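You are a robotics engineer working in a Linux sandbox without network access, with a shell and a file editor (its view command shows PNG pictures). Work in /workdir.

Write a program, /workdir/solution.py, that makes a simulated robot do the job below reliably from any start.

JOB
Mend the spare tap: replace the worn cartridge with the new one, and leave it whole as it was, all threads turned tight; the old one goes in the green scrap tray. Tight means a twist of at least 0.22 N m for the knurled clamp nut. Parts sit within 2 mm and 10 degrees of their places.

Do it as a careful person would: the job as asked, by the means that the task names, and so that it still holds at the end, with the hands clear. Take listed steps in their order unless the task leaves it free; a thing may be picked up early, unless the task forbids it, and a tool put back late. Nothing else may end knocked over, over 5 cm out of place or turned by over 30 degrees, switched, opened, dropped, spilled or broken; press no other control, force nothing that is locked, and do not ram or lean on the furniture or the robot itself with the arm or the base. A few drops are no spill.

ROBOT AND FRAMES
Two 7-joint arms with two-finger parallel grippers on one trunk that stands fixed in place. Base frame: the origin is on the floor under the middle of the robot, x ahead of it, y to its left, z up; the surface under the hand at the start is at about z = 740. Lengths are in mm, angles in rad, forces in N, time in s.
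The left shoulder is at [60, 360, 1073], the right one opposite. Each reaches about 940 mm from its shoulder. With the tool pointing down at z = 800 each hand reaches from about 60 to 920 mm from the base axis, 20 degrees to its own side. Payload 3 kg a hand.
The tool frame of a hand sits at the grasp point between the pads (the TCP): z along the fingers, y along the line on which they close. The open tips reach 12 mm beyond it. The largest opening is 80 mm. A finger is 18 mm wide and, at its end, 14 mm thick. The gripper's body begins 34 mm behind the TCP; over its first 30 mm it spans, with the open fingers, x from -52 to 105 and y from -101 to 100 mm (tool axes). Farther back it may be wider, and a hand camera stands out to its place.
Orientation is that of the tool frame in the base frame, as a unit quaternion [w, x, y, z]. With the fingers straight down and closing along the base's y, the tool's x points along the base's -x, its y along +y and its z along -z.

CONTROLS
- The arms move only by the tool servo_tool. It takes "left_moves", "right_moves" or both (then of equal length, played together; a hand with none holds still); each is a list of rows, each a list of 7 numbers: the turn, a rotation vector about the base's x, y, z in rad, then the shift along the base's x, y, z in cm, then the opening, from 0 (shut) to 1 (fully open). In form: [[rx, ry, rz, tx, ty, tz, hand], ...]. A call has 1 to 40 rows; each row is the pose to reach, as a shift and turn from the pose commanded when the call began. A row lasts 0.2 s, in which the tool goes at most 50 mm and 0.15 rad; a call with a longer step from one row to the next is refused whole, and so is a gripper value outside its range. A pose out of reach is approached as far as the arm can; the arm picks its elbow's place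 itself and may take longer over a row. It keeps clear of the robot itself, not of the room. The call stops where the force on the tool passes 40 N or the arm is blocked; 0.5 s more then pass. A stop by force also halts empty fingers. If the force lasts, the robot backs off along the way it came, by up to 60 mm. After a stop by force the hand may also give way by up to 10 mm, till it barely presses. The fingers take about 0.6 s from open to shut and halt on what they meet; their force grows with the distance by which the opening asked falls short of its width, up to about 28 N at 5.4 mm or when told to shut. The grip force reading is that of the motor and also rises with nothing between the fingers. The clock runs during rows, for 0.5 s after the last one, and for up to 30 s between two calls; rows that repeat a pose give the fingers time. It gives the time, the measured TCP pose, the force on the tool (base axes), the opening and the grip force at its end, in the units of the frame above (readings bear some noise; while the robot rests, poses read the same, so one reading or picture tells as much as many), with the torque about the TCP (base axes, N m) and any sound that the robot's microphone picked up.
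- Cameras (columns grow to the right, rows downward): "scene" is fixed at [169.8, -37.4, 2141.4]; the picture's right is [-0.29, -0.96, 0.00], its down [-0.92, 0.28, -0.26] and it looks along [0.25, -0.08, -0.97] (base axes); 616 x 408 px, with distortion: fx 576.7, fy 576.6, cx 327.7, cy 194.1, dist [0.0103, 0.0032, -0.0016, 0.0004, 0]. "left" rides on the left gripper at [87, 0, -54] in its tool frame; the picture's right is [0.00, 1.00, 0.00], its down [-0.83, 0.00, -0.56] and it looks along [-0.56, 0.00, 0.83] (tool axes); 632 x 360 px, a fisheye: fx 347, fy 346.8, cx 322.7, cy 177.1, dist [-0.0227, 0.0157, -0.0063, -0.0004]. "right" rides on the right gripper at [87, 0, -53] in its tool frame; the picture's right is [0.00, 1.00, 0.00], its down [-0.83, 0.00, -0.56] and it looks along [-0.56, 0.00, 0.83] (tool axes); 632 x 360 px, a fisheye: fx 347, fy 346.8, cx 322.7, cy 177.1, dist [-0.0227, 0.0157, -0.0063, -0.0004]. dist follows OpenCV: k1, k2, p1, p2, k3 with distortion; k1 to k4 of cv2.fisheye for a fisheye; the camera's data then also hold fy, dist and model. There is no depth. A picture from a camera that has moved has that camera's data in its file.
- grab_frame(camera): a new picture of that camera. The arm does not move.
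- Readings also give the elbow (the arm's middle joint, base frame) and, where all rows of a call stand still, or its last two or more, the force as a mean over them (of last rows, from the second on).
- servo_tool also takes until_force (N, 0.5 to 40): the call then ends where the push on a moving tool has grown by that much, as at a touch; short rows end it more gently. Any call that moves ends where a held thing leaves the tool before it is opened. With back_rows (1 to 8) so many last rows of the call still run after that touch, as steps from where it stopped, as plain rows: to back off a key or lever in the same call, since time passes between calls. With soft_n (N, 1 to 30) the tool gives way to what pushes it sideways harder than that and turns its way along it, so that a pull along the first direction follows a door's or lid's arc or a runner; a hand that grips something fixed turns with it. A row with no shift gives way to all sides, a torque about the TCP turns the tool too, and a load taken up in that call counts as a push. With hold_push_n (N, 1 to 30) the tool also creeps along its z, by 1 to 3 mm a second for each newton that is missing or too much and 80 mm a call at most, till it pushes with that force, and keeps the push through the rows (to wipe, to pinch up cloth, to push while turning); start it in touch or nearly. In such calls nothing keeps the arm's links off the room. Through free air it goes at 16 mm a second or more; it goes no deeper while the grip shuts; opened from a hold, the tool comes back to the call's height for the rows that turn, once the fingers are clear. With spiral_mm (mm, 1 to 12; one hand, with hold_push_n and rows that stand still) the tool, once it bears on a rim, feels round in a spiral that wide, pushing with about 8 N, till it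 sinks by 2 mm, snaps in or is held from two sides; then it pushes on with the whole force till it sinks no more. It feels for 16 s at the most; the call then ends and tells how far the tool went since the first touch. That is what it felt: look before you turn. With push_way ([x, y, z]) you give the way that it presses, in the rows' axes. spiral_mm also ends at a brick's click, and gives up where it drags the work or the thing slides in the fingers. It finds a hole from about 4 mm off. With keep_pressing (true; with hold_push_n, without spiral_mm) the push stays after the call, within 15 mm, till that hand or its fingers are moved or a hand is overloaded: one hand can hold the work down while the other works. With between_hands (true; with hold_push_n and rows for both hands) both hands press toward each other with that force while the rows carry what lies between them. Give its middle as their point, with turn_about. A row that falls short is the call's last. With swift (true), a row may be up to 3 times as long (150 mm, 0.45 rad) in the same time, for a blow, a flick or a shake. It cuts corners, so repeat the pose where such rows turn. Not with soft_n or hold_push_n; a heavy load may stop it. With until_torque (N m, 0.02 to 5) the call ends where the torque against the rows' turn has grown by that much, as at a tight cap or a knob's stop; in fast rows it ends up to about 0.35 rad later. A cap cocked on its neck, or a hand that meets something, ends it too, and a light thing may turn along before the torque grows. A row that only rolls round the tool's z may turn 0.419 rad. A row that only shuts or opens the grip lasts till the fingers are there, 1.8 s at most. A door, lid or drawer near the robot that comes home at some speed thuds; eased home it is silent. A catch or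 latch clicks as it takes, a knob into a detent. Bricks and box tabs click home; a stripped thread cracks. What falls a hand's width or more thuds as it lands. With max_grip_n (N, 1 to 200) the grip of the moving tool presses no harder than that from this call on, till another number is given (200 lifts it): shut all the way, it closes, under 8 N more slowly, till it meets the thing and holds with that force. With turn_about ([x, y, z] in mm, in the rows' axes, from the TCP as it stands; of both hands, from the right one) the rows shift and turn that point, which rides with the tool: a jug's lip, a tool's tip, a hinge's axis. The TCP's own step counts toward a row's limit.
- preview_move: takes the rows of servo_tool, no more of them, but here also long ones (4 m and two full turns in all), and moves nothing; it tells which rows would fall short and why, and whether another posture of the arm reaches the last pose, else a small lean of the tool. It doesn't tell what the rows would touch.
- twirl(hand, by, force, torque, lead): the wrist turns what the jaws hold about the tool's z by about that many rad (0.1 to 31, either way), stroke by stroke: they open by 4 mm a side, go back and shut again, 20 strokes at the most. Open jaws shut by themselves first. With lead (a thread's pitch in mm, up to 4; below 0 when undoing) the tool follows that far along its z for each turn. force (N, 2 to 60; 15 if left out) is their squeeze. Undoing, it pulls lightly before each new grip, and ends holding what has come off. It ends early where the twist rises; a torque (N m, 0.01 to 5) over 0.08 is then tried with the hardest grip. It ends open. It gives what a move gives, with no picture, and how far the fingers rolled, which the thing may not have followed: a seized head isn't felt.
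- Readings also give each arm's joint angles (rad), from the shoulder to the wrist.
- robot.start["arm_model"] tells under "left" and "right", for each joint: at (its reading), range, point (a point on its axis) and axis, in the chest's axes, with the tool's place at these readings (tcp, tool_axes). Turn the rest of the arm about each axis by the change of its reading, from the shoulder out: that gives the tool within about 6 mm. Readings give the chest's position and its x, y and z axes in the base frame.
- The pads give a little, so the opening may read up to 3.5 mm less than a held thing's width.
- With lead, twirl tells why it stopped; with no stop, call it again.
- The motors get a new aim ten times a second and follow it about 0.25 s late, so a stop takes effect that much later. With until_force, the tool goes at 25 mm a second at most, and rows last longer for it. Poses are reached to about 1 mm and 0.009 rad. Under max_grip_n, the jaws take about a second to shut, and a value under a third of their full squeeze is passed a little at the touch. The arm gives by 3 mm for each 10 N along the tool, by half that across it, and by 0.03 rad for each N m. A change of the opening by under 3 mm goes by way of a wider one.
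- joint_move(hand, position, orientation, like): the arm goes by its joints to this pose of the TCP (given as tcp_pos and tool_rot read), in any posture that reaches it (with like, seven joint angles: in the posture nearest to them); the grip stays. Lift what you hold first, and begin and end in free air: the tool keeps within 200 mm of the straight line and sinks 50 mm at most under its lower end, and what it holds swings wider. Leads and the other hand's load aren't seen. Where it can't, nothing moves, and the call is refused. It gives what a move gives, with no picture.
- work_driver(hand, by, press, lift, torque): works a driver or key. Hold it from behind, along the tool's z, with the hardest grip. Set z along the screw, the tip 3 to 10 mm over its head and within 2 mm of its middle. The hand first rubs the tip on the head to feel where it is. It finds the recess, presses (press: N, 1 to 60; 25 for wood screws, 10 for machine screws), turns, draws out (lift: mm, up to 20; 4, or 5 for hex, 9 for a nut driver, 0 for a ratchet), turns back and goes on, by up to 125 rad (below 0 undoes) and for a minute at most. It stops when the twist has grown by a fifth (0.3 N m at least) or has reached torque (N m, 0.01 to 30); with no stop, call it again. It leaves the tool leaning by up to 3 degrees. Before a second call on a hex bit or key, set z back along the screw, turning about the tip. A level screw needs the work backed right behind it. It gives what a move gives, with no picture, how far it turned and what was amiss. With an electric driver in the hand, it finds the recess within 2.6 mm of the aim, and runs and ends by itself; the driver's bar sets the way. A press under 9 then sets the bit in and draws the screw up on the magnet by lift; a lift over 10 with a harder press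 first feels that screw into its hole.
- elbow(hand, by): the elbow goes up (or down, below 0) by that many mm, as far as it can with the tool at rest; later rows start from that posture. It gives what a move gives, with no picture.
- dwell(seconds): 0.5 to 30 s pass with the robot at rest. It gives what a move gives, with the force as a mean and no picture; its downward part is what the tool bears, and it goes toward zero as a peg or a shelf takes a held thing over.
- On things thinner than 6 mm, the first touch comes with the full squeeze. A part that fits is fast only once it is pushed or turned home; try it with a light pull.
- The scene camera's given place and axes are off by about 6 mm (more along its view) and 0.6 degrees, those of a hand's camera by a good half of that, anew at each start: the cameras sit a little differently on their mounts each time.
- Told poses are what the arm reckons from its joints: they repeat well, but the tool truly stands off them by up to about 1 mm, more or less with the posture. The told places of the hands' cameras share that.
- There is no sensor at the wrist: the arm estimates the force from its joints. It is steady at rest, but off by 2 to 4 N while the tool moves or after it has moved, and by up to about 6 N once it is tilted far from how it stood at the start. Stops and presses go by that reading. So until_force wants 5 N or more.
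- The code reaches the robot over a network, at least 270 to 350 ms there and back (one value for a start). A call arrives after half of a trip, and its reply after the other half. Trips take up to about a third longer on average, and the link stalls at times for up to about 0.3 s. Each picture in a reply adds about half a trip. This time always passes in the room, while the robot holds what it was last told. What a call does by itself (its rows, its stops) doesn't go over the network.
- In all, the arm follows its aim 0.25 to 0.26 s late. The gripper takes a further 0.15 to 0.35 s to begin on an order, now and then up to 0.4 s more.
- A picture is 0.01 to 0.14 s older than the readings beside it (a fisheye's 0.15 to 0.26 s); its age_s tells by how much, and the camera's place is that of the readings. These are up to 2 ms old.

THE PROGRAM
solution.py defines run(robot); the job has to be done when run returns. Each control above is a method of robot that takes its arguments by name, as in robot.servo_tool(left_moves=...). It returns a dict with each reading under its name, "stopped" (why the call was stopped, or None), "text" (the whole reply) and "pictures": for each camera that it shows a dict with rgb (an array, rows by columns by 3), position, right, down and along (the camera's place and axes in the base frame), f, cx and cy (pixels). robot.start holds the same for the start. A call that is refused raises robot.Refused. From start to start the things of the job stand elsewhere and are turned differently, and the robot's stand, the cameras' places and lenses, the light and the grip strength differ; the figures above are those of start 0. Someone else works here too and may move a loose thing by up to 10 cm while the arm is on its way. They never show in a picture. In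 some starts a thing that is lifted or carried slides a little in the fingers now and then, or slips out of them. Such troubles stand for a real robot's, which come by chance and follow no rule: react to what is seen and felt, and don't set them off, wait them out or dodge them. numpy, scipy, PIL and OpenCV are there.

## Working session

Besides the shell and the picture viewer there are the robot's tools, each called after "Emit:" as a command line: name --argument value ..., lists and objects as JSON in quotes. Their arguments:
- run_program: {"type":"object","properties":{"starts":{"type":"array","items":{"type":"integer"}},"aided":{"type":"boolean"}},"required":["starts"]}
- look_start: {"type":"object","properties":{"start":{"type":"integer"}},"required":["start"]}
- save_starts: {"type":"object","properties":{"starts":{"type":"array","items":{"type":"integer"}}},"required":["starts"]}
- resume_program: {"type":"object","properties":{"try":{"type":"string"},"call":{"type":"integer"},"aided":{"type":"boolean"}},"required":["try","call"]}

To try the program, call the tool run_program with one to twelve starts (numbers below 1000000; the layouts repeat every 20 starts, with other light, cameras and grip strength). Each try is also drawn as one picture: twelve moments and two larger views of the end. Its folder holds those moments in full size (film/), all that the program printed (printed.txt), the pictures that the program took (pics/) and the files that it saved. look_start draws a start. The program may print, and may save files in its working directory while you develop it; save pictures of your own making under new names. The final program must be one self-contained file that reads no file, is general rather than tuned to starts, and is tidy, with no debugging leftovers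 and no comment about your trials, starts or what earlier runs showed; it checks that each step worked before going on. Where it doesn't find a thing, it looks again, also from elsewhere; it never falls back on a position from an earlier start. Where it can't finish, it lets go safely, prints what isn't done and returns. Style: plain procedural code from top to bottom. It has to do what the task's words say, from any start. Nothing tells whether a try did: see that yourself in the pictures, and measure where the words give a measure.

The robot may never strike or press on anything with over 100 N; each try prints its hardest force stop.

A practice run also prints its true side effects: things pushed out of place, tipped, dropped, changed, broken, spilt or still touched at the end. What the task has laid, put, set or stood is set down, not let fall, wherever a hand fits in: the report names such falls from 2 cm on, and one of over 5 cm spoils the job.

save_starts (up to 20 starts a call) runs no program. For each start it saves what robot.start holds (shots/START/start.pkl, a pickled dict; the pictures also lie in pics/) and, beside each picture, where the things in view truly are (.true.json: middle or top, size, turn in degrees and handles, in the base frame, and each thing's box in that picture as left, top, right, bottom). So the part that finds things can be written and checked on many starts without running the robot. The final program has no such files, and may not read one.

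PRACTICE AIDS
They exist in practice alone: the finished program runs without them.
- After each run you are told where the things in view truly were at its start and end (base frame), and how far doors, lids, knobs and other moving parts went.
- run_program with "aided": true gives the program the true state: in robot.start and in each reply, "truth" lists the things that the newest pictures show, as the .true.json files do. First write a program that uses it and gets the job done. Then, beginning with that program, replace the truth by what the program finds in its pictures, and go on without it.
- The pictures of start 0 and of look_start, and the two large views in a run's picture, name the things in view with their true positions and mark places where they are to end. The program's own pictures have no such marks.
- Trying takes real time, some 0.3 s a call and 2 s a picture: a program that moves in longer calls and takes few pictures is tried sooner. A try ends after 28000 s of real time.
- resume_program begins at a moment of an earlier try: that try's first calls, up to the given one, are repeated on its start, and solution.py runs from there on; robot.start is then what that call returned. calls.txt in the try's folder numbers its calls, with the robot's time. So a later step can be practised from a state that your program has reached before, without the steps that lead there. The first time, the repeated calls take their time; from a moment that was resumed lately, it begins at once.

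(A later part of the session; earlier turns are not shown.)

Emit:
run_program --starts '[20,21,22,23,24,25,26,27,28,29]' --aided true

```text
start 20: the program ran to its end; ended at 28 s after 17 calls; force stops 0; side effects: none; picture: runs/012_start20/film.png
truly, at the start (base frame, mm): new cartridge middle [442.0, -17.0, 779.0], turned 126.0 degrees; spare tap lever middle [526.0, -187.0, 902.0], turned -90.0 degrees; brass dome middle [560.0, -187.0, 869.0], turned -90.0 degrees; green scrap tray top [677.0, -4.0, 744.0], turned 94.0 degrees; tap leaflet middle [789.0, -294.0, 888.0], turned -93.0 degrees; blue jet middle [525.0, 158.0, 757.0], turned -90.0 degrees; blue jet middle [485.0, 158.0, 757.0], turned -90.0 degrees; white jet middle [525.0, 203.0, 757.0], turned -90.0 degrees; white jet middle [485.0, 203.0, 757.0], turned -90.0 degrees; spare tap body middle [560.0, -225.0, 808.0], turned -90.0 degrees; knurled hub nut middle [615.0, 128.0, 749.0], turned -90.0 degrees; jet holder middle [505.0, 203.0, 747.0], turned -90.0 degrees; white jet middle [525.0, 248.0, 757.0], turned -90.0 degrees; white jet middle [485.0, 248.0, 757.0], turned -90.0 degrees; salt strainer middle [615.0, 198.0, 756.0], turned -90.0 degrees; salt cap middle [705.0, 178.0, 756.0], turned -90.0 degrees
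truly, at the end (base frame, mm): new cartridge middle [442.0, -17.0, 779.0], turned 126.0 degrees; spare tap lever middle [526.0, -187.0, 902.0], turned -90.0 degrees; brass dome middle [560.0, -187.0, 869.0], turned -90.0 degrees; green scrap tray top [677.0, -4.0, 744.0], turned 94.0 degrees; blue jet middle [485.0, 158.0, 757.0], turned -90.0 degrees; blue jet middle [525.0, 158.0, 757.0], turned -90.0 degrees; spare tap body middle [560.0, -225.0, 808.0], turned -90.0 degrees; white jet middle [485.0, 203.0, 757.0], turned -90.0 degrees; knurled hub nut middle [615.0, 128.0, 749.0], turned -90.0 degrees; white jet middle [525.0, 203.0, 757.0], turned -90.0 degrees; jet holder middle [505.0, 203.0, 747.0], turned -90.0 degrees; green scrap tray middle [677.0, -4.0, 754.0], turned 94.0 degrees; white jet middle [485.0, 248.0, 757.0], turned -90.0 degrees; white jet middle [525.0, 248.0, 757.0], turned -90.0 degrees; salt strainer middle [615.0, 198.0, 756.0], turned -90.0 degrees; salt cap middle [705.0, 178.0, 756.0], turned -90.0 degrees
   t=0 [ 555.  -350.7 1156.1] y0 t0 F[0.0, 0.0, 0.0] Tz0.00 w80.1 q1=0.04 q5=-0.00 q6=1.27 q7=0.02 el=-360  
   t=2 [ 555.3 -351.  1155.7] y0 t0 F[0.9, -0.5, -1.0] Tz0.18 w80.1 q1=0.04 q5=-0.00 q6=1.27 q7=0.02 el=-360  
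   t=4 [ 449.7 -269.7 1120.3] y0 t15 F[0.3, 0.7, -0.6] Tz0.11 w80.1 q1=0.11 q5=0.07 q6=1.47 q7=0.17 el=-356  
   shot 0
   t=8 [ 480.8    0.7 1120. ] y-0 t15 F[0.9, -0.4, -0.6] Tz0.08 w80.1 q1=0.32 q5=0.12 q6=1.47 q7=0.66 el=-296  
   shot 1
   t=11 [ 559.2 -187.8 1000.3] y-50 t0 F[1.3, 0.7, -1.2] Tz0.06 w80.1 q1=0.16 q5=-0.01 q6=0.89 q7=1.20 el=-332  
   shot 2
   t=14 [ 560.1 -186.7  954.7] y20 t0 F[0.7, -0.3, 0.1] Tz0.10 w80.1 q1=0.13 q5=-0.02 q6=0.77 q7=0.00 el=-329  
   shot 3
   t=18 [ 560.4 -187.3  990.4] y100 t0 F[0.6, 1.5, -1.1] Tz0.06 w80.1 q1=0.08 q5=-0.01 q6=0.85 q7=-1.40 el=-332  
   shot 4
   t=22 [ 559.1 -186.3  949.7] y170 t0 F[-0.1, 0.5, -0.4] Tz-0.06 w80.1 q1=0.04 q5=-0.05 q6=0.76 q7=-2.60 el=-331  
   shot 5
   t=27 [442.4 -17.8 950.3] y30 t0 F[2.2, -0.9, -0.3] Tz0.12 w80.1 q1=0.36 q5=-0.04 q6=0.75 q7=0.24 el=-297  
   shot 6
{'stopped': None, 'text': 'every row is in reach', 'every row is in reach': ''}
{'stopped': None, 'text': 'right hand would fall short: row 4 (row 4: joint 6, 7 at its end (1 is at the shoulder); short by 802.0 mm and 0.873 rad; no clear posture reaches the last pose from here)', 'right hand would fall short': 'row 4 (row 4: joint 6, 7 at its end (1 is at the shoulder); short by 802.0 mm and 0.873 rad; no clear posture reaches the last pose from here)'}

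start 21: the program ran to its end; ended at 29 s after 17 calls; force stops 0; side effects: none; picture: runs/012_start21/film.png
truly, at the start (base frame, mm): new cartridge middle [402.0, -197.0, 779.0], turned 8.0 degrees; spare tap lever middle [476.0, -187.0, 902.0], turned -90.0 degrees; brass dome middle [510.0, -187.0, 869.0], turned -90.0 degrees; green scrap tray top [465.0, -22.0, 744.0], turned -90.0 degrees; tap leaflet middle [732.0, -248.0, 888.0], turned -85.0 degrees; spare tap body middle [510.0, -225.0, 808.0], turned -90.0 degrees; blue jet middle [435.0, 158.0, 757.0], turned -90.0 degrees; green scrap tray middle [465.0, -22.0, 754.0], turned -90.0 degrees
truly, at the end (base frame, mm): new cartridge middle [402.0, -197.0, 779.0], turned 8.0 degrees; spare tap lever middle [476.0, -187.0, 902.0], turned -90.0 degrees; brass dome middle [510.0, -187.0, 869.0], turned -90.0 degrees; green scrap tray top [465.0, -22.0, 744.0], turned -90.0 degrees; spare tap body middle [510.0, -225.0, 808.0], turned -90.0 degrees; green scrap tray middle [465.0, -22.0, 754.0], turned -90.0 degrees; tap leaflet middle [732.0, -248.0, 888.0], turned -85.0 degrees; blue jet middle [435.0, 158.0, 757.0], turned -90.0 degrees; blue jet middle [475.0, 158.0, 757.0], turned -90.0 degrees; knurled hub nut middle [565.0, 128.0, 749.0], turned -90.0 degrees; white jet middle [435.0, 203.0, 757.0], turned -90.0 degrees; white jet middle [475.0, 203.0, 757.0], turned -90.0 degrees
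   t=0 [ 543.1 -407.9 1086.7] y0 t0 F[0.0, 0.0, 0.0] Tz0.00 w80.0 q1=-0.10 q5=0.00 q6=1.09 q7=-0.10 el=-362  
   t=3 [ 543.  -408.1 1086.7] y0 t0 F[0.9, -1.6, -0.2] Tz0.03 w80.0 q1=-0.10 q5=0.00 q6=1.09 q7=-0.10 el=-362  
   t=5 [ 449.7 -269.9 1120.4] y0 t15 F[1.4, -0.8, -1.3] Tz0.05 w80.0 q1=0.03 q5=0.09 q6=1.47 q7=0.14 el=-348  
   shot 0
   t=8 [ 479.6    0.4 1119.6] y-0 t15 F[3.6, 0.1, -1.4] Tz-0.08 w80.0 q1=0.25 q5=0.12 q6=1.46 q7=0.66 el=-299  
   shot 1
   t=12 [ 510.3 -187.9 1000.1] y-50 t0 F[2.6, 1.0, 0.0] Tz-0.05 w80.0 q1=0.08 q5=0.04 q6=0.86 q7=1.20 el=-334  
   shot 2
   t=15 [ 510.4 -186.7  954.6] y20 t0 F[-0.4, -0.4, 0.2] Tz0.02 w80.0 q1=0.13 q5=0.01 q6=0.74 q7=0.01 el=-331  
   shot 3
   t=19 [ 509.6 -187.2  990.4] y100 t0 F[0.7, -0.8, -2.4] Tz-0.02 w80.0 q1=0.18 q5=0.03 q6=0.83 q7=-1.40 el=-336  
   shot 4
   t=22 [ 510.2 -187.1  950.1] y170 t0 F[1.2, 1.1, -0.6] Tz-0.01 w80.0 q1=0.21 q5=0.01 q6=0.72 q7=-2.60 el=-330  
   shot 5
   t=27 [ 401.7 -196.8  949.6] y30 t0 F[1.0, 0.9, -0.8] Tz0.00 w80.0 q1=0.10 q5=0.18 q6=0.71 q7=-0.22 el=-333  
   shot 6
{'stopped': None, 'text': 'every row is in reach', 'every row is in reach': ''}
{'stopped': None, 'text': 'right hand would fall short: row 4 (row 4: joint 6, 7 at its end (1 is at the shoulder); short by 818.0 mm and 0.89 rad; no clear posture reaches the last pose from here)', 'right hand would fall short': 'row 4 (row 4: joint 6, 7 at its end (1 is at the shoulder); short by 818.0 mm and 0.89 rad; no clear posture reaches the last pose from here)'}

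start 22: the program ran to its end; ended at 29 s after 17 calls; force stops 0; side effects: none; picture: runs/012_start22/film.png
truly, at the start (base frame, mm): new cartridge middle [635.0, -75.0, 779.0], turned -35.0 degrees; spare tap lever middle [526.0, -237.0, 902.0], turned -90.0 degrees; brass dome middle [560.0, -237.0, 869.0], turned -90.0 degrees; green scrap tray top [515.0, -72.0, 744.0], turned -90.0 degrees; spare tap body middle [560.0, -275.0, 808.0], turned -90.0 degrees; salt cap middle [705.0, 128.0, 756.0], turned -90.0 degrees; salt strainer middle [615.0, 148.0, 756.0], turned -90.0 degrees; knurled hub nut middle [615.0, 78.0, 749.0], turned -90.0 degrees; pump cover middle [705.0, 223.0, 757.0], turned -90.0 degrees; blue jet middle [525.0, 108.0, 757.0], turned -90.0 degrees; white jet middle [525.0, 153.0, 757.0], turned -90.0 degrees; white jet middle [525.0, 198.0, 757.0], turned -90.0 degrees; pump impeller middle [615.0, 228.0, 754.0], turned -90.0 degrees; blue jet middle [485.0, 108.0, 757.0], turned -90.0 degrees; white jet middle [485.0, 153.0, 757.0], turned -90.0 degrees; jet holder middle [505.0, 153.0, 747.0], turned -90.0 degrees
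truly, at the end (base frame, mm): new cartridge middle [635.0, -75.0, 779.0], turned -35.0 degrees; spare tap lever middle [526.0, -237.0, 902.0], turned -90.0 degrees; brass dome middle [560.0, -237.0, 869.0], turned -90.0 degrees; green scrap tray top [515.0, -72.0, 744.0], turned -90.0 degrees; green scrap tray middle [515.0, -72.0, 754.0], turned -90.0 degrees; knurled hub nut middle [615.0, 78.0, 749.0], turned -90.0 degrees; spare tap body middle [560.0, -275.0, 808.0], turned -90.0 degrees; blue jet middle [525.0, 108.0, 757.0], turned -90.0 degrees; salt cap middle [705.0, 128.0, 756.0], turned -90.0 degrees; salt strainer middle [615.0, 148.0, 756.0], turned -90.0 degrees; blue jet middle [485.0, 108.0, 757.0], turned -90.0 degrees; tap leaflet middle [808.0, -323.0, 888.0], turned -89.0 degrees; white jet middle [525.0, 153.0, 757.0], turned -90.0 degrees; jet holder middle [505.0, 153.0, 747.0], turned -90.0 degrees; white jet middle [485.0, 153.0, 757.0], turned -90.0 degrees; white jet middle [525.0, 198.0, 757.0], turned -90.0 degrees
   t=0 [ 421.5 -404.3 1089.8] y0 t0 F[0.0, 0.0, 0.0] Tz0.00 w80.0 q1=-0.12 q5=-0.00 q6=1.14 q7=-0.12 el=-347  
   t=4 [ 421.4 -404.5 1090. ] y0 t0 F[-0.9, 0.0, -1.1] Tz-0.02 w80.0 q1=-0.12 q5=-0.00 q6=1.14 q7=-0.12 el=-347  
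   t=6 [ 449.6 -270.  1120.2] y-0 t15 F[0.5, 0.6, 0.4] Tz-0.13 w80.0 q1=-0.00 q5=0.10 q6=1.48 q7=0.14 el=-345  
   shot 0
   t=8 [ 480.2    0.2 1119.3] y0 t15 F[1.1, 1.0, -1.2] Tz-0.02 w80.0 q1=0.22 q5=0.11 q6=1.47 q7=0.65 el=-298  
   shot 1
   t=12 [ 560.  -237.3 1000.2] y-50 t0 F[0.0, 0.4, 0.3] Tz-0.12 w80.0 q1=0.01 q5=-0.00 q6=0.87 q7=1.12 el=-340  
   shot 2
   t=15 [ 560.3 -236.9  954.8] y21 t0 F[-0.2, -0.4, 0.2] Tz0.01 w80.0 q1=0.00 q5=-0.02 q6=0.76 q7=-0.10 el=-340  
   shot 3
   t=19 [ 559.8 -237.   990.5] y100 t0 F[0.4, 0.9, -0.3] Tz-0.08 w80.0 q1=-0.02 q5=0.01 q6=0.85 q7=-1.51 el=-339  
   shot 4
   t=22 [ 560.4 -237.1  950. ] y170 t0 F[-0.1, -0.4, -1.2] Tz0.04 w80.0 q1=-0.04 q5=-0.02 q6=0.75 q7=-2.71 el=-341  
   shot 5
   t=28 [634.4 -74.8 949.5] y30 t0 F[-0.2, -1.0, 0.3] Tz-0.20 w80.0 q1=0.37 q5=-0.04 q6=0.90 q7=-0.04 el=-279  
   shot 6
{'stopped': None, 'text': 'right hand would fall short: row 1 (row 1: the arm is stretched; short by 26.0 mm and 0.175 rad; no clear posture reaches the last pose from here; it does with the tool turned by [0.14, -0.454, -0.227] rad about the base axes)', 'right hand would fall short': 'row 1 (row 1: the arm is stretched; short by 26.0 mm and 0.175 rad; no clear posture reaches the last pose from here; it does with the tool turned by [0.14, -0.454, -0.227] rad about the base axes)'}
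{'stopped': None, 'text': 'right hand would fall short: row 1, 2, 4 (row 1: the arm is stretched; short by 26.0 mm and 0.175 rad; no clear posture reaches the last pose from here)', 'right hand would fall short': 'row 1, 2, 4 (row 1: the arm is stretched; short by 26.0 mm and 0.175 rad; no clear posture reaches the last pose from here)'}

start 23: the program ran to its end; ended at 28 s after 17 calls; force stops 0; side effects: none; picture: runs/012_start23/film.png
truly, at the start (base frame, mm): new cartridge middle [763.0, -110.0, 779.0], turned 158.0 degrees; spare tap lever middle [576.0, -187.0, 902.0], turned -90.0 degrees; brass dome middle [610.0, -187.0, 869.0], turned -90.0 degrees; green scrap tray top [697.0, 42.0, 744.0], turned -179.0 degrees; spare tap body middle [610.0, -225.0, 808.0], turned -90.0 degrees; blue jet middle [535.0, 158.0, 757.0], turned -90.0 degrees; blue jet middle [575.0, 158.0, 757.0], turned -90.0 degrees; white jet middle [535.0, 203.0, 757.0], turned -90.0 degrees; white jet middle [575.0, 203.0, 757.0], turned -90.0 degrees; white jet middle [535.0, 248.0, 757.0], turned -90.0 degrees; white jet middle [575.0, 248.0, 757.0], turned -90.0 degrees; jet holder middle [555.0, 203.0, 747.0], turned -90.0 degrees; tap leaflet middle [885.0, -309.0, 888.0], turned -90.0 degrees
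truly, at the end (base frame, mm): new cartridge middle [763.0, -110.0, 779.0], turned 158.0 degrees; spare tap lever middle [576.0, -187.0, 902.0], turned -90.0 degrees; brass dome middle [610.0, -187.0, 869.0], turned -90.0 degrees; green scrap tray top [697.0, 42.0, 744.0], turned -179.0 degrees; tap leaflet middle [885.0, -309.0, 888.0], turned -90.0 degrees; spare tap body middle [610.0, -225.0, 808.0], turned -90.0 degrees; green scrap tray middle [697.0, 42.0, 754.0], turned -179.0 degrees; knurled hub nut middle [665.0, 128.0, 749.0], turned -90.0 degrees; salt cap middle [755.0, 178.0, 756.0], turned -90.0 degrees; blue jet middle [575.0, 158.0, 757.0], turned -90.0 degrees; salt strainer middle [665.0, 198.0, 756.0], turned -90.0 degrees; blue jet middle [535.0, 158.0, 757.0], turned -90.0 degrees; white jet middle [575.0, 203.0, 757.0], turned -90.0 degrees; pump cover middle [755.0, 273.0, 757.0], turned -90.0 degrees; jet holder middle [555.0, 203.0, 747.0], turned -90.0 degrees; white jet middle [535.0, 203.0, 757.0], turned -90.0 degrees
   t=0 [ 505.7 -288.3 1101.7] y0 t0 F[0.0, 0.0, 0.0] Tz0.00 w80.0 q1=0.07 q5=0.03 q6=1.13 q7=0.14 el=-355  
   t=3 [ 505.8 -288.3 1101.7] y0 t0 F[-0.5, -1.2, -1.5] Tz0.20 w80.0 q1=0.07 q5=0.03 q6=1.13 q7=0.14 el=-355  
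   t=5 [ 449.4 -270.4 1120.6] y0 t15 F[0.5, -1.4, -1.8] Tz0.04 w80.0 q1=0.10 q5=0.08 q6=1.47 q7=0.16 el=-354  
   shot 0
   t=8 [ 480.2    0.6 1119.2] y-0 t15 F[0.6, 0.3, -2.1] Tz0.22 w80.0 q1=0.31 q5=0.12 q6=1.47 q7=0.65 el=-297  
   shot 1
   t=11 [ 609.6 -187.6 1000.3] y-50 t0 F[0.0, 0.0, -1.4] Tz0.22 w80.0 q1=0.16 q5=-0.03 q6=0.93 q7=1.19 el=-327  
   shot 2
   t=15 [ 611.  -186.9  955.4] y20 t0 F[-0.9, 0.6, -1.9] Tz0.19 w80.0 q1=0.07 q5=-0.07 q6=0.83 q7=0.00 el=-330  
   shot 3
   t=18 [ 609.8 -186.6  989.2] y100 t0 F[-0.7, -2.2, -2.2] Tz0.29 w80.0 q1=-0.06 q5=-0.09 q6=0.90 q7=-1.37 el=-338  
   shot 4
   t=22 [ 609.4 -187.5  950.9] y170 t0 F[-0.4, -0.9, -0.9] Tz0.20 w80.0 q1=-0.17 q5=-0.16 q6=0.83 q7=-2.55 el=-348  
   shot 5
   t=27 [ 762.8 -110.   949.4] y30 t0 F[-0.9, -1.1, -2.0] Tz-0.08 w80.0 q1=0.29 q5=-0.06 q6=1.13 q7=-0.15 el=-275  
   shot 6
{'stopped': None, 'text': 'right hand would fall short: row 1 (row 1: the arm is stretched; short by 106.0 mm and 0.716 rad; no clear posture reaches the last pose from here)', 'right hand would fall short': 'row 1 (row 1: the arm is stretched; short by 106.0 mm and 0.716 rad; no clear posture reaches the last pose from here)'}
{'stopped': None, 'text': 'right hand would fall short: row 1, 2, 4 (row 1: the arm is stretched; short by 106.0 mm and 0.716 rad; no clear posture reaches the last pose from here)', 'right hand would fall short': 'row 1, 2, 4 (row 1: the arm is stretched; short by 106.0 mm and 0.716 rad; no clear posture reaches the last pose from here)'}

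start 24: the program ran to its end; ended at 28 s after 17 calls; force stops 0; side effects: none; picture: runs/012_start24/film.png
truly, at the start (base frame, mm): new cartridge middle [663.0, 63.0, 779.0], turned -9.0 degrees; spare tap lever middle [526.0, -187.0, 902.0], turned -90.0 degrees; brass dome middle [560.0, -187.0, 869.0], turned -90.0 degrees; green scrap tray top [515.0, -22.0, 744.0], turned -90.0 degrees; spare tap body middle [560.0, -225.0, 808.0], turned -90.0 degrees; knurled hub nut middle [615.0, 128.0, 749.0], turned -90.0 degrees; blue jet middle [525.0, 158.0, 757.0], turned -90.0 degrees; salt cap middle [705.0, 178.0, 756.0], turned -90.0 degrees; salt strainer middle [615.0, 198.0, 756.0], turned -90.0 degrees; white jet middle [525.0, 203.0, 757.0], turned -90.0 degrees; blue jet middle [485.0, 158.0, 757.0], turned -90.0 degrees; white jet middle [525.0, 248.0, 757.0], turned -90.0 degrees; white jet middle [485.0, 203.0, 757.0], turned -90.0 degrees; pump cover middle [705.0, 273.0, 757.0], turned -90.0 degrees; tap leaflet middle [800.0, -100.0, 888.0], turned -97.0 degrees; jet holder middle [505.0, 203.0, 747.0], turned -90.0 degrees
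truly, at the end (base frame, mm): new cartridge middle [663.0, 63.0, 779.0], turned -9.0 degrees; spare tap lever middle [526.0, -187.0, 902.0], turned -90.0 degrees; brass dome middle [560.0, -187.0, 869.0], turned -90.0 degrees; green scrap tray top [515.0, -22.0, 744.0], turned -90.0 degrees; knurled hub nut middle [615.0, 128.0, 749.0], turned -90.0 degrees; salt cap middle [705.0, 178.0, 756.0], turned -90.0 degrees; tap leaflet middle [800.0, -100.0, 888.0], turned -97.0 degrees; salt strainer middle [615.0, 198.0, 756.0], turned -90.0 degrees; blue jet middle [525.0, 158.0, 757.0], turned -90.0 degrees; green scrap tray middle [515.0, -22.0, 754.0], turned -90.0 degrees; white jet middle [525.0, 203.0, 757.0], turned -90.0 degrees; blue jet middle [485.0, 158.0, 757.0], turned -90.0 degrees; pump cover middle [705.0, 273.0, 757.0], turned -90.0 degrees; jet holder middle [505.0, 203.0, 747.0], turned -90.0 degrees; white jet middle [485.0, 203.0, 757.0], turned -90.0 degrees; pump impeller middle [615.0, 278.0, 754.0], turned -90.0 degrees
   t=0 [ 474.8 -360.8 1106.8] y0 t0 F[0.0, 0.0, 0.0] Tz0.00 w79.9 q1=0.02 q5=-0.01 q6=1.15 q7=0.00 el=-361  
   t=3 [ 475.  -360.9 1106.7] y0 t0 F[0.3, 0.5, -1.0] Tz0.05 w79.9 q1=0.02 q5=-0.01 q6=1.15 q7=0.00 el=-361  
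   t=4 [ 449.2 -269.8 1120.2] y-0 t15 F[-0.3, -1.4, 1.6] Tz0.02 w79.9 q1=0.09 q5=0.08 q6=1.47 q7=0.17 el=-354  
   shot 0
   t=8 [ 480.2    0.1 1119.6] y0 t15 F[-0.2, -0.2, -0.6] Tz-0.02 w79.9 q1=0.31 q5=0.12 q6=1.46 q7=0.64 el=-297  
   shot 1
   t=11 [ 560.3 -187.8 1000.2] y-50 t0 F[0.5, -0.1, 0.7] Tz0.05 w79.9 q1=0.15 q5=-0.00 q6=0.89 q7=1.20 el=-332  
   shot 2
   t=14 [ 560.1 -186.5  955.4] y20 t0 F[0.4, 0.4, 1.0] Tz0.07 w79.9 q1=0.12 q5=-0.04 q6=0.78 q7=0.01 el=-329  
   shot 3
   t=18 [ 560.  -186.8  989.5] y100 t0 F[-0.6, -0.1, -1.4] Tz0.05 w79.9 q1=0.07 q5=-0.01 q6=0.86 q7=-1.41 el=-331  
   shot 4
   t=22 [ 559.4 -187.2  949.9] y170 t0 F[-0.1, -1.0, 0.2] Tz0.09 w79.9 q1=0.02 q5=-0.04 q6=0.76 q7=-2.61 el=-332  
   shot 5
   t=27 [662.8  63.  950.5] y30 t0 F[0.4, 0.4, -0.2] Tz0.14 w79.9 q1=0.57 q5=-0.03 q6=1.10 q7=0.11 el=-210  
   shot 6
{'stopped': None, 'text': 'right hand would fall short: row 1 (row 1: the arm is stretched; short by 92.0 mm and 0.611 rad; no clear posture reaches the last pose from here)', 'right hand would fall short': 'row 1 (row 1: the arm is stretched; short by 92.0 mm and 0.611 rad; no clear posture reaches the last pose from here)'}
{'stopped': None, 'text': 'right hand would fall short: row 1, 2, 4 (row 1: the arm is stretched; short by 92.0 mm and 0.611 rad; no clear posture reaches the last pose from here)', 'right hand would fall short': 'row 1, 2, 4 (row 1: the arm is stretched; short by 92.0 mm and 0.611 rad; no clear posture reaches the last pose from here)'}

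start 25: the program ran to its end; ended at 27 s after 17 calls; force stops 0; side effects: none; picture: runs/012_start25/film.png
truly, at the start (base frame, mm): new cartridge middle [520.0, -38.0, 779.0], turned 151.0 degrees; spare tap lever middle [426.0, -187.0, 902.0], turned -90.0 degrees; brass dome middle [460.0, -187.0, 869.0], turned -90.0 degrees; green scrap tray top [415.0, -22.0, 744.0], turned -90.0 degrees; tap leaflet middle [669.0, -190.0, 888.0], turned -87.0 degrees; knurled hub nut middle [515.0, 128.0, 749.0], turned -90.0 degrees; salt cap middle [605.0, 178.0, 756.0], turned -90.0 degrees; spare tap body middle [460.0, -225.0, 808.0], turned -90.0 degrees; green scrap tray middle [415.0, -22.0, 754.0], turned -90.0 degrees; blue jet middle [425.0, 158.0, 757.0], turned -90.0 degrees; salt strainer middle [515.0, 198.0, 756.0], turned -90.0 degrees; blue jet middle [385.0, 158.0, 757.0], turned -90.0 degrees; white jet middle [425.0, 203.0, 757.0], turned -90.0 degrees; pump cover middle [605.0, 273.0, 757.0], turned -90.0 degrees
truly, at the end (base frame, mm): new cartridge middle [520.0, -38.0, 779.0], turned 151.0 degrees; spare tap lever middle [426.0, -187.0, 902.0], turned -90.0 degrees; brass dome middle [460.0, -187.0, 869.0], turned -90.0 degrees; green scrap tray top [415.0, -22.0, 744.0], turned -90.0 degrees; green scrap tray middle [415.0, -22.0, 754.0], turned -90.0 degrees; tap leaflet middle [669.0, -190.0, 888.0], turned -87.0 degrees; spare tap body middle [460.0, -225.0, 808.0], turned -90.0 degrees; knurled hub nut middle [515.0, 128.0, 749.0], turned -90.0 degrees; blue jet middle [425.0, 158.0, 757.0], turned -90.0 degrees; salt cap middle [605.0, 178.0, 756.0], turned -90.0 degrees; blue jet middle [385.0,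 158.0, 757.0], turned -90.0 degrees; salt strainer middle [515.0, 198.0, 756.0], turned -90.0 degrees; white jet middle [425.0, 203.0, 757.0], turned -90.0 degrees; jet holder middle [405.0, 203.0, 747.0], turned -90.0 degrees; white jet middle [385.0, 203.0, 757.0], turned -90.0 degrees; white jet middle [425.0, 248.0, 757.0], turned -90.0 degrees
   t=0 [ 444.1 -340.7 1156.9] y0 t0 F[0.0, 0.0, 0.0] Tz0.00 w80.0 q1=0.03 q5=0.01 q6=1.31 q7=0.04 el=-362  
   t=3 [ 444.4 -340.8 1156.7] y0 t0 F[0.7, -1.1, 0.0] Tz-0.09 w80.0 q1=0.03 q5=0.01 q6=1.31 q7=0.04 el=-362  
   t=4 [ 449.5 -269.8 1120.4] y-0 t15 F[0.1, 0.2, -0.5] Tz-0.11 w80.0 q1=0.09 q5=0.08 q6=1.47 q7=0.16 el=-352  
   shot 0
   t=7 [ 479.2    0.1 1119.3] y0 t15 F[0.6, 0.7, -1.3] Tz-0.14 w80.0 q1=0.30 q5=0.12 q6=1.46 q7=0.65 el=-297  
   shot 1
   t=10 [ 460.4 -187.6 1000.2] y-50 t0 F[-1.2, 0.1, 0.8] Tz-0.01 w80.0 q1=0.14 q5=0.09 q6=0.85 q7=1.20 el=-339  
   shot 2
   t=14 [ 460.8 -186.8  955. ] y20 t0 F[-0.8, -0.1, 0.9] Tz0.01 w80.0 q1=0.26 q5=0.03 q6=0.72 q7=0.04 el=-339  
   shot 3
   t=17 [ 459.9 -187.1  990.6] y100 t0 F[0.1, 1.3, -1.0] Tz-0.10 w80.0 q1=0.39 q5=0.01 q6=0.82 q7=-1.34 el=-354  
   shot 4
   t=21 [ 459.8 -186.7  949.8] y170 t0 F[-0.4, 0.9, 0.3] Tz-0.03 w80.0 q1=0.50 q5=-0.02 q6=0.69 q7=-2.55 el=-349  
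   shot 5
   t=26 [519.7 -38.2 949.7] y30 t0 F[-2.2, 0.4, -0.2] Tz-0.04 w80.0 q1=0.60 q5=0.01 q6=0.79 q7=0.08 el=-279  
   shot 6
{'stopped': None, 'text': 'every row is in reach', 'every row is in reach': ''}
{'stopped': None, 'text': 'right hand would fall short: row 4 (row 4: the arm is stretched; short by 590.0 mm and 0.646 rad; no clear posture reaches the last pose from here)', 'right hand would fall short': 'row 4 (row 4: the arm is stretched; short by 590.0 mm and 0.646 rad; no clear posture reaches the last pose from here)'}

start 26: the program ran to its end; ended at 28 s after 17 calls; force stops 0; side effects: none; picture: runs/012_start26/film.png
truly, at the start (base frame, mm): new cartridge middle [693.0, -38.0, 779.0], turned -121.0 degrees; spare tap lever middle [526.0, -187.0, 902.0], turned -90.0 degrees; brass dome middle [560.0, -187.0, 869.0], turned -90.0 degrees; green scrap tray top [515.0, -22.0, 744.0], turned -90.0 degrees; spare tap body middle [560.0, -225.0, 808.0], turned -90.0 degrees; tap leaflet middle [764.0, -295.0, 888.0], turned -78.0 degrees; blue jet middle [485.0, 158.0, 757.0], turned -90.0 degrees; blue jet middle [525.0, 158.0, 757.0], turned -90.0 degrees; white jet middle [485.0, 203.0, 757.0], turned -90.0 degrees; green scrap tray middle [515.0, -22.0, 754.0], turned -90.0 degrees; white jet middle [525.0, 203.0, 757.0], turned -90.0 degrees; jet holder middle [505.0, 203.0, 747.0], turned -90.0 degrees; white jet middle [485.0, 248.0, 757.0], turned -90.0 degrees; white jet middle [525.0, 248.0, 757.0], turned -90.0 degrees; knurled hub nut middle [615.0, 128.0, 749.0], turned -90.0 degrees; salt strainer middle [615.0, 198.0, 756.0], turned -90.0 degrees
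truly, at the end (base frame, mm): new cartridge middle [693.0, -38.0, 779.0], turned -121.0 degrees; spare tap lever middle [526.0, -187.0, 902.0], turned -90.0 degrees; brass dome middle [560.0, -187.0, 869.0], turned -90.0 degrees; green scrap tray top [515.0, -22.0, 744.0], turned -90.0 degrees; green scrap tray middle [515.0, -22.0, 754.0], turned -90.0 degrees; knurled hub nut middle [615.0, 128.0, 749.0], turned -90.0 degrees; spare tap body middle [560.0, -225.0, 808.0], turned -90.0 degrees; tap leaflet middle [780.0, -292.0, 888.0], turned -82.0 degrees; salt cap middle [705.0, 178.0, 756.0], turned -90.0 degrees; salt strainer middle [615.0, 198.0, 756.0], turned -90.0 degrees; blue jet middle [525.0, 158.0, 757.0], turned -90.0 degrees; blue jet middle [485.0, 158.0, 757.0], turned -90.0 degrees; white jet middle [525.0, 203.0, 757.0], turned -90.0 degrees; pump cover middle [705.0, 273.0, 757.0], turned -90.0 degrees; jet holder middle [505.0, 203.0, 747.0], turned -90.0 degrees; white jet middle [485.0, 203.0, 757.0], turned -90.0 degrees
   t=0 [ 486.5 -306.3 1107.1] y0 t0 F[0.0, 0.0, 0.0] Tz0.00 w80.0 q1=0.04 q5=0.03 q6=1.15 q7=0.10 el=-354  
   t=3 [ 486.6 -306.4 1107.1] y0 t0 F[1.0, -1.5, -0.6] Tz0.01 w80.0 q1=0.04 q5=0.03 q6=1.15 q7=0.10 el=-354  
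   t=4 [ 449.7 -269.6 1120.5] y-0 t15 F[0.4, 0.0, -0.7] Tz0.10 w80.0 q1=0.07 q5=0.08 q6=1.48 q7=0.16 el=-351  
   shot 0
   t=7 [ 479.7   -0.7 1119.4] y-0 t15 F[0.3, -0.2, -1.1] Tz0.01 w80.0 q1=0.29 q5=0.12 q6=1.47 q7=0.65 el=-298  
   shot 1
   t=10 [ 560.3 -187.6 1000.2] y-50 t0 F[0.8, 0.0, -0.5] Tz0.07 w80.0 q1=0.13 q5=-0.00 q6=0.88 q7=1.20 el=-332  
   shot 2
   t=14 [ 559.8 -186.7  954.6] y20 t0 F[0.4, -0.9, 0.7] Tz0.20 w80.0 q1=0.10 q5=-0.03 q6=0.77 q7=0.01 el=-330  
   shot 3
   t=18 [ 560.2 -187.2  990.7] y100 t0 F[0.6, 0.4, 0.2] Tz0.09 w80.0 q1=0.05 q5=-0.01 q6=0.85 q7=-1.41 el=-332  
   shot 4
   t=21 [ 560.3 -186.7  949.8] y170 t0 F[1.2, -0.6, -0.9] Tz0.15 w80.0 q1=0.01 q5=-0.05 q6=0.76 q7=-2.60 el=-333  
   shot 5
   t=26 [692.7 -37.2 950.2] y30 t0 F[0.6, -0.5, -0.9] Tz0.01 w80.0 q1=0.44 q5=-0.03 q6=1.04 q7=-0.04 el=-250  
   shot 6
{'stopped': None, 'text': 'right hand would fall short: row 1 (row 1: the arm is stretched; short by 76.0 mm and 0.524 rad; no clear posture reaches the last pose from here)', 'right hand would fall short': 'row 1 (row 1: the arm is stretched; short by 76.0 mm and 0.524 rad; no clear posture reaches the last pose from here)'}
{'stopped': None, 'text': 'right hand would fall short: row 1, 2, 4 (row 1: the arm is stretched; short by 76.0 mm and 0.524 rad; no clear posture reaches the last pose from here)', 'right hand would fall short': 'row 1, 2, 4 (row 1: the arm is stretched; short by 76.0 mm and 0.524 rad; no clear posture reaches the last pose from here)'}

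start 27: the program ran to its end; ended at 31 s after 17 calls; force stops 0; side effects: none; picture: runs/012_start27/film.png
truly, at the start (base frame, mm): new cartridge middle [411.0, -82.0, 779.0], turned 1.0 degrees; spare tap lever middle [476.0, -187.0, 902.0], turned -90.0 degrees; brass dome middle [510.0, -187.0, 869.0], turned -90.0 degrees; green scrap tray top [555.0, 39.0, 744.0], turned -179.0 degrees; tap leaflet middle [725.0, -103.0, 888.0], turned -101.0 degrees; salt cap middle [655.0, 178.0, 756.0], turned -90.0 degrees; knurled hub nut middle [565.0, 128.0, 749.0], turned -90.0 degrees; pump cover middle [655.0, 273.0, 757.0], turned -90.0 degrees; salt strainer middle [565.0, 198.0, 756.0], turned -90.0 degrees; green scrap tray middle [555.0, 39.0, 754.0], turned -179.0 degrees; spare tap body middle [510.0, -225.0, 808.0], turned -90.0 degrees; blue jet middle [475.0, 158.0, 757.0], turned -90.0 degrees; pump impeller middle [565.0, 278.0, 754.0], turned -90.0 degrees; white jet middle [475.0, 203.0, 757.0], turned -90.0 degrees; white jet middle [475.0, 248.0, 757.0], turned -90.0 degrees; blue jet middle [435.0, 158.0, 757.0], turned -90.0 degrees
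truly, at the end (base frame, mm): new cartridge middle [411.0, -82.0, 779.0], turned 1.0 degrees; spare tap lever middle [476.0, -187.0, 902.0], turned -90.0 degrees; brass dome middle [510.0, -187.0, 869.0], turned -90.0 degrees; green scrap tray top [555.0, 39.0, 744.0], turned -179.0 degrees; spare tap body middle [510.0, -225.0, 808.0], turned -90.0 degrees; green scrap tray middle [555.0, 39.0, 754.0], turned -179.0 degrees; blue jet middle [435.0, 158.0, 757.0], turned -90.0 degrees; blue jet middle [475.0, 158.0, 757.0], turned -90.0 degrees; tap leaflet middle [725.0, -103.0, 888.0], turned -101.0 degrees; knurled hub nut middle [565.0, 128.0, 749.0], turned -90.0 degrees; white jet middle [435.0, 203.0, 757.0], turned -90.0 degrees; white jet middle [475.0, 203.0, 757.0], turned -90.0 degrees; jet holder middle [455.0, 203.0, 747.0], turned -90.0 degrees; salt strainer middle [565.0, 198.0, 756.0], turned -90.0 degrees; white jet middle [435.0, 248.0, 757.0], turned -90.0 degrees; white jet middle [475.0, 248.0, 757.0], turned -90.0 degrees
   t=0 [ 354.9 -330.9 1109. ] y0 t0 F[0.0, 0.0, 0.0] Tz0.00 w80.0 q1=0.01 q5=0.06 q6=1.29 q7=0.04 el=-355  
   t=4 [ 354.8 -330.9 1109. ] y0 t0 F[-0.3, -1.2, -1.2] Tz0.04 w80.0 q1=0.01 q5=0.06 q6=1.29 q7=0.04 el=-355  
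   t=6 [ 449.8 -269.5 1119.3] y-0 t15 F[-0.1, 1.0, -1.5] Tz0.21 w80.0 q1=0.02 q5=0.09 q6=1.48 q7=0.15 el=-348  
   shot 0
   t=9 [ 480.2   -0.3 1120.1] y-0 t15 F[-0.3, 0.3, -1.7] Tz-0.02 w80.0 q1=0.24 q5=0.11 q6=1.46 q7=0.66 el=-299  
   shot 1
   t=12 [ 510.1 -187.2 1001.2] y-50 t0 F[-0.8, 0.9, -1.2] Tz0.10 w80.0 q1=0.08 q5=0.04 q6=0.86 q7=1.21 el=-333  
   shot 2
   t=16 [ 510.4 -187.6  954.6] y20 t0 F[-0.7, -0.1, -1.6] Tz0.26 w80.0 q1=0.13 q5=0.01 q6=0.74 q7=0.01 el=-331  
   shot 3
   t=20 [ 509.5 -185.8  990.3] y100 t0 F[0.3, 0.1, -2.1] Tz0.03 w80.0 q1=0.17 q5=0.03 q6=0.83 q7=-1.40 el=-335  
   shot 4
   t=23 [ 510.2 -187.4  949.5] y170 t0 F[0.6, -0.7, -1.4] Tz0.39 w80.0 q1=0.21 q5=0.01 q6=0.72 q7=-2.61 el=-331  
   shot 5
   t=29 [410.7 -82.4 950. ] y30 t0 F[-0.5, -1.0, -3.2] Tz0.35 w80.0 q1=0.26 q5=0.08 q6=0.70 q7=0.08 el=-319  
   shot 6
{'stopped': None, 'text': 'every row is in reach', 'every row is in reach': ''}
{'stopped': None, 'text': 'right hand would fall short: row 4 (row 4: the arm is stretched; short by 472.0 mm and 0.506 rad; no clear posture reaches the last pose from here)', 'right hand would fall short': 'row 4 (row 4: the arm is stretched; short by 472.0 mm and 0.506 rad; no clear posture reaches the last pose from here)'}

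start 28: the program ran to its end; ended at 29 s after 17 calls; force stops 0; side effects: none; picture: runs/012_start28/film.png
truly, at the start (base frame, mm): new cartridge middle [559.0, 41.0, 779.0], turned -13.0 degrees; spare tap lever middle [426.0, -187.0, 902.0], turned -90.0 degrees; brass dome middle [460.0, -187.0, 869.0], turned -90.0 degrees; green scrap tray top [415.0, -22.0, 744.0], turned -90.0 degrees; tap leaflet middle [675.0, -239.0, 888.0], turned -79.0 degrees; green scrap tray middle [415.0, -22.0, 754.0], turned -90.0 degrees; blue jet middle [425.0, 158.0, 757.0], turned -90.0 degrees; blue jet middle [385.0, 158.0, 757.0], turned -90.0 degrees; knurled hub nut middle [515.0, 128.0, 749.0], turned -90.0 degrees; white jet middle [425.0, 203.0, 757.0], turned -90.0 degrees; white jet middle [385.0, 203.0, 757.0], turned -90.0 degrees; jet holder middle [405.0, 203.0, 747.0], turned -90.0 degrees; salt strainer middle [515.0, 198.0, 756.0], turned -90.0 degrees; white jet middle [425.0, 248.0, 757.0], turned -90.0 degrees; white jet middle [385.0, 248.0, 757.0], turned -90.0 degrees; spare tap body middle [460.0, -225.0, 808.0], turned -90.0 degrees
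truly, at the end (base frame, mm): new cartridge middle [559.0, 41.0, 779.0], turned -13.0 degrees; spare tap lever middle [426.0, -187.0, 902.0], turned -90.0 degrees; brass dome middle [460.0, -187.0, 869.0], turned -90.0 degrees; green scrap tray top [415.0, -22.0, 744.0], turned -90.0 degrees; knurled hub nut middle [515.0, 128.0, 749.0], turned -90.0 degrees; salt cap middle [605.0, 178.0, 756.0], turned -90.0 degrees; green scrap tray middle [415.0, -22.0, 754.0], turned -90.0 degrees; salt strainer middle [515.0, 198.0, 756.0], turned -90.0 degrees; blue jet middle [425.0, 158.0, 757.0], turned -90.0 degrees; blue jet middle [385.0, 158.0, 757.0], turned -90.0 degrees; white jet middle [425.0, 203.0, 757.0], turned -90.0 degrees; jet holder middle [405.0, 203.0, 747.0], turned -90.0 degrees; pump cover middle [605.0, 273.0, 757.0], turned -90.0 degrees; white jet middle [385.0, 203.0, 757.0], turned -90.0 degrees; white jet middle [425.0, 248.0, 757.0], turned -90.0 degrees; pump impeller middle [515.0, 278.0, 754.0], turned -90.0 degrees
   t=0 [ 532.5 -413.6 1144.1] y0 t0 F[0.0, 0.0, 0.0] Tz0.00 w79.9 q1=-0.10 q5=-0.00 q6=1.24 q7=-0.11 el=-361  
   t=3 [ 532.5 -413.6 1144. ] y0 t0 F[-0.2, -0.8, -0.8] Tz0.07 w79.9 q1=-0.10 q5=-0.00 q6=1.24 q7=-0.11 el=-361  
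   t=6 [ 449.2 -269.6 1119.8] y0 t15 F[0.6, -2.3, 0.9] Tz0.00 w79.9 q1=0.03 q5=0.09 q6=1.47 q7=0.15 el=-348  
   shot 0
   t=9 [ 480.8   -0.3 1119.9] y0 t15 F[1.3, -1.3, -0.4] Tz-0.02 w79.9 q1=0.25 q5=0.11 q6=1.46 q7=0.65 el=-298  
   shot 1
   t=12 [ 459.7 -187.  1000.3] y-50 t0 F[0.3, -3.5, -0.2] Tz0.04 w79.9 q1=0.09 q5=0.10 q6=0.85 q7=1.20 el=-334  
   shot 2
   t=16 [ 460.7 -186.8  955. ] y20 t0 F[1.0, -1.4, -0.9] Tz0.06 w79.9 q1=0.21 q5=0.05 q6=0.71 q7=0.02 el=-338  
   shot 3
   t=19 [ 459.9 -187.   990.2] y100 t0 F[0.2, -0.1, -1.7] Tz0.01 w79.9 q1=0.35 q5=0.02 q6=0.82 q7=-1.35 el=-351  
   shot 4
   t=22 [ 459.6 -186.9  949.9] y170 t0 F[1.2, -2.4, 0.1] Tz0.21 w79.9 q1=0.46 q5=-0.02 q6=0.70 q7=-2.55 el=-347  
   shot 5
   t=28 [559.   41.2 949.5] y30 t0 F[-0.1, -1.9, -0.6] Tz0.01 w79.9 q1=0.70 q5=0.00 q6=0.90 q7=0.15 el=-232  
   shot 6
{'stopped': None, 'text': 'right hand would fall short: row 1 (row 1: the arm is stretched; short by 10.0 mm and 0.07 rad; no clear posture reaches the last pose from here; it does with the tool turned by [0.279, -0.14, -0.419] rad about the base axes)', 'right hand would fall short': 'row 1 (row 1: the arm is stretched; short by 10.0 mm and 0.07 rad; no clear posture reaches the last pose from here; it does with the tool turned by [0.279, -0.14, -0.419] rad about the base axes)'}
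{'stopped': None, 'text': 'right hand would fall short: row 1, 4 (row 1: the arm is stretched; short by 10.0 mm and 0.07 rad; no clear posture reaches the last pose from here)', 'right hand would fall short': 'row 1, 4 (row 1: the arm is stretched; short by 10.0 mm and 0.07 rad; no clear posture reaches the last pose from here)'}

start 29: the program ran to its end; ended at 29 s after 17 calls; force stops 0; side effects: none; picture: runs/012_start29/film.png
truly, at the start (base frame, mm): new cartridge middle [618.0, -60.0, 779.0], turned 76.0 degrees; spare tap lever middle [526.0, -187.0, 902.0], turned -90.0 degrees; brass dome middle [560.0, -187.0, 869.0], turned -90.0 degrees; green scrap tray top [515.0, -22.0, 744.0], turned -90.0 degrees; blue jet middle [525.0, 158.0, 757.0], turned -90.0 degrees; knurled hub nut middle [615.0, 128.0, 749.0], turned -90.0 degrees; white jet middle [525.0, 203.0, 757.0], turned -90.0 degrees; salt strainer middle [615.0, 198.0, 756.0], turned -90.0 degrees; blue jet middle [485.0, 158.0, 757.0], turned -90.0 degrees; salt cap middle [705.0, 178.0, 756.0], turned -90.0 degrees; white jet middle [485.0, 203.0, 757.0], turned -90.0 degrees; white jet middle [525.0, 248.0, 757.0], turned -90.0 degrees; jet holder middle [505.0, 203.0, 747.0], turned -90.0 degrees; white jet middle [485.0, 248.0, 757.0], turned -90.0 degrees; green scrap tray middle [515.0, -22.0, 754.0], turned -90.0 degrees; pump impeller middle [615.0, 278.0, 754.0], turned -90.0 degrees
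truly, at the end (base frame, mm): new cartridge middle [618.0, -60.0, 779.0], turned 76.0 degrees; spare tap lever middle [526.0, -187.0, 902.0], turned -90.0 degrees; brass dome middle [560.0, -187.0, 869.0], turned -90.0 degrees; green scrap tray top [515.0, -22.0, 744.0], turned -90.0 degrees; green scrap tray middle [515.0, -22.0, 754.0], turned -90.0 degrees; spare tap body middle [560.0, -225.0, 808.0], turned -90.0 degrees; knurled hub nut middle [615.0, 128.0, 749.0], turned -90.0 degrees; blue jet middle [525.0, 158.0, 757.0], turned -90.0 degrees; tap leaflet middle [778.0, -309.0, 888.0], turned -83.0 degrees; salt cap middle [705.0, 178.0, 756.0], turned -90.0 degrees; blue jet middle [485.0, 158.0, 757.0], turned -90.0 degrees; salt strainer middle [615.0, 198.0, 756.0], turned -90.0 degrees; white jet middle [525.0, 203.0, 757.0], turned -90.0 degrees; jet holder middle [505.0, 203.0, 747.0], turned -90.0 degrees; white jet middle [485.0, 203.0, 757.0], turned -90.0 degrees; white jet middle [525.0, 248.0, 757.0], turned -90.0 degrees
   t=0 [ 469.2 -397.9 1109.2] y0 t0 F[0.0, 0.0, 0.0] Tz0.00 w80.0 q1=-0.07 q5=-0.01 q6=1.16 q7=-0.08 el=-358  
   t=3 [ 469.3 -398.  1109.1] y0 t0 F[0.0, 1.5, -0.1] Tz0.16 w80.0 q1=-0.07 q5=-0.01 q6=1.16 q7=-0.08 el=-358  
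   t=5 [ 449.4 -270.  1120.3] y-0 t15 F[0.3, 1.0, 0.7] Tz0.08 w80.0 q1=0.04 q5=0.09 q6=1.48 q7=0.15 el=-350  
   shot 0
   t=8 [ 480.1   -0.4 1119.2] y0 t15 F[1.6, 1.7, 0.2] Tz0.07 w80.0 q1=0.26 q5=0.11 q6=1.46 q7=0.65 el=-298  
   shot 1
   t=11 [ 560.1 -186.9 1000.7] y-50 t0 F[-0.2, 0.9, 0.1] Tz-0.04 w80.0 q1=0.11 q5=-0.01 q6=0.89 q7=1.22 el=-332  
   shot 2
   t=14 [ 560.  -186.7  954.9] y20 t0 F[-0.2, 1.7, 1.0] Tz0.03 w80.0 q1=0.07 q5=-0.03 q6=0.77 q7=0.01 el=-330  
   shot 3
   t=18 [ 560.3 -187.4  989.6] y100 t0 F[1.0, 1.8, 0.5] Tz0.13 w80.0 q1=0.02 q5=-0.01 q6=0.86 q7=-1.41 el=-333  
   shot 4
   t=22 [ 560.1 -186.6  950.5] y170 t0 F[0.4, 0.6, -0.2] Tz-0.06 w80.0 q1=-0.02 q5=-0.06 q6=0.76 q7=-2.59 el=-333  
   shot 5
   t=27 [618.1 -60.8 949.9] y30 t0 F[0.1, 1.5, 0.9] Tz0.13 w80.0 q1=0.37 q5=-0.06 q6=0.89 q7=0.01 el=-278  
   shot 6
{'stopped': None, 'text': 'right hand would fall short: row 1 (row 1: the arm is stretched; short by 18.0 mm and 0.122 rad; no clear posture reaches the last pose from here; it does with the tool turned by [0.279, -0.14, -0.419] rad about the base axes)', 'right hand would fall short': 'row 1 (row 1: the arm is stretched; short by 18.0 mm and 0.122 rad; no clear posture reaches the last pose from here; it does with the tool turned by [0.279, -0.14, -0.419] rad about the base axes)'}
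{'stopped': None, 'text': 'right hand would fall short: row 1, 4 (row 1: the arm is stretched; short by 18.0 mm and 0.122 rad; no clear posture reaches the last pose from here)', 'right hand would fall short': 'row 1, 4 (row 1: the arm is stretched; short by 18.0 mm and 0.122 rad; no clear posture reaches the last pose from here)'}
```

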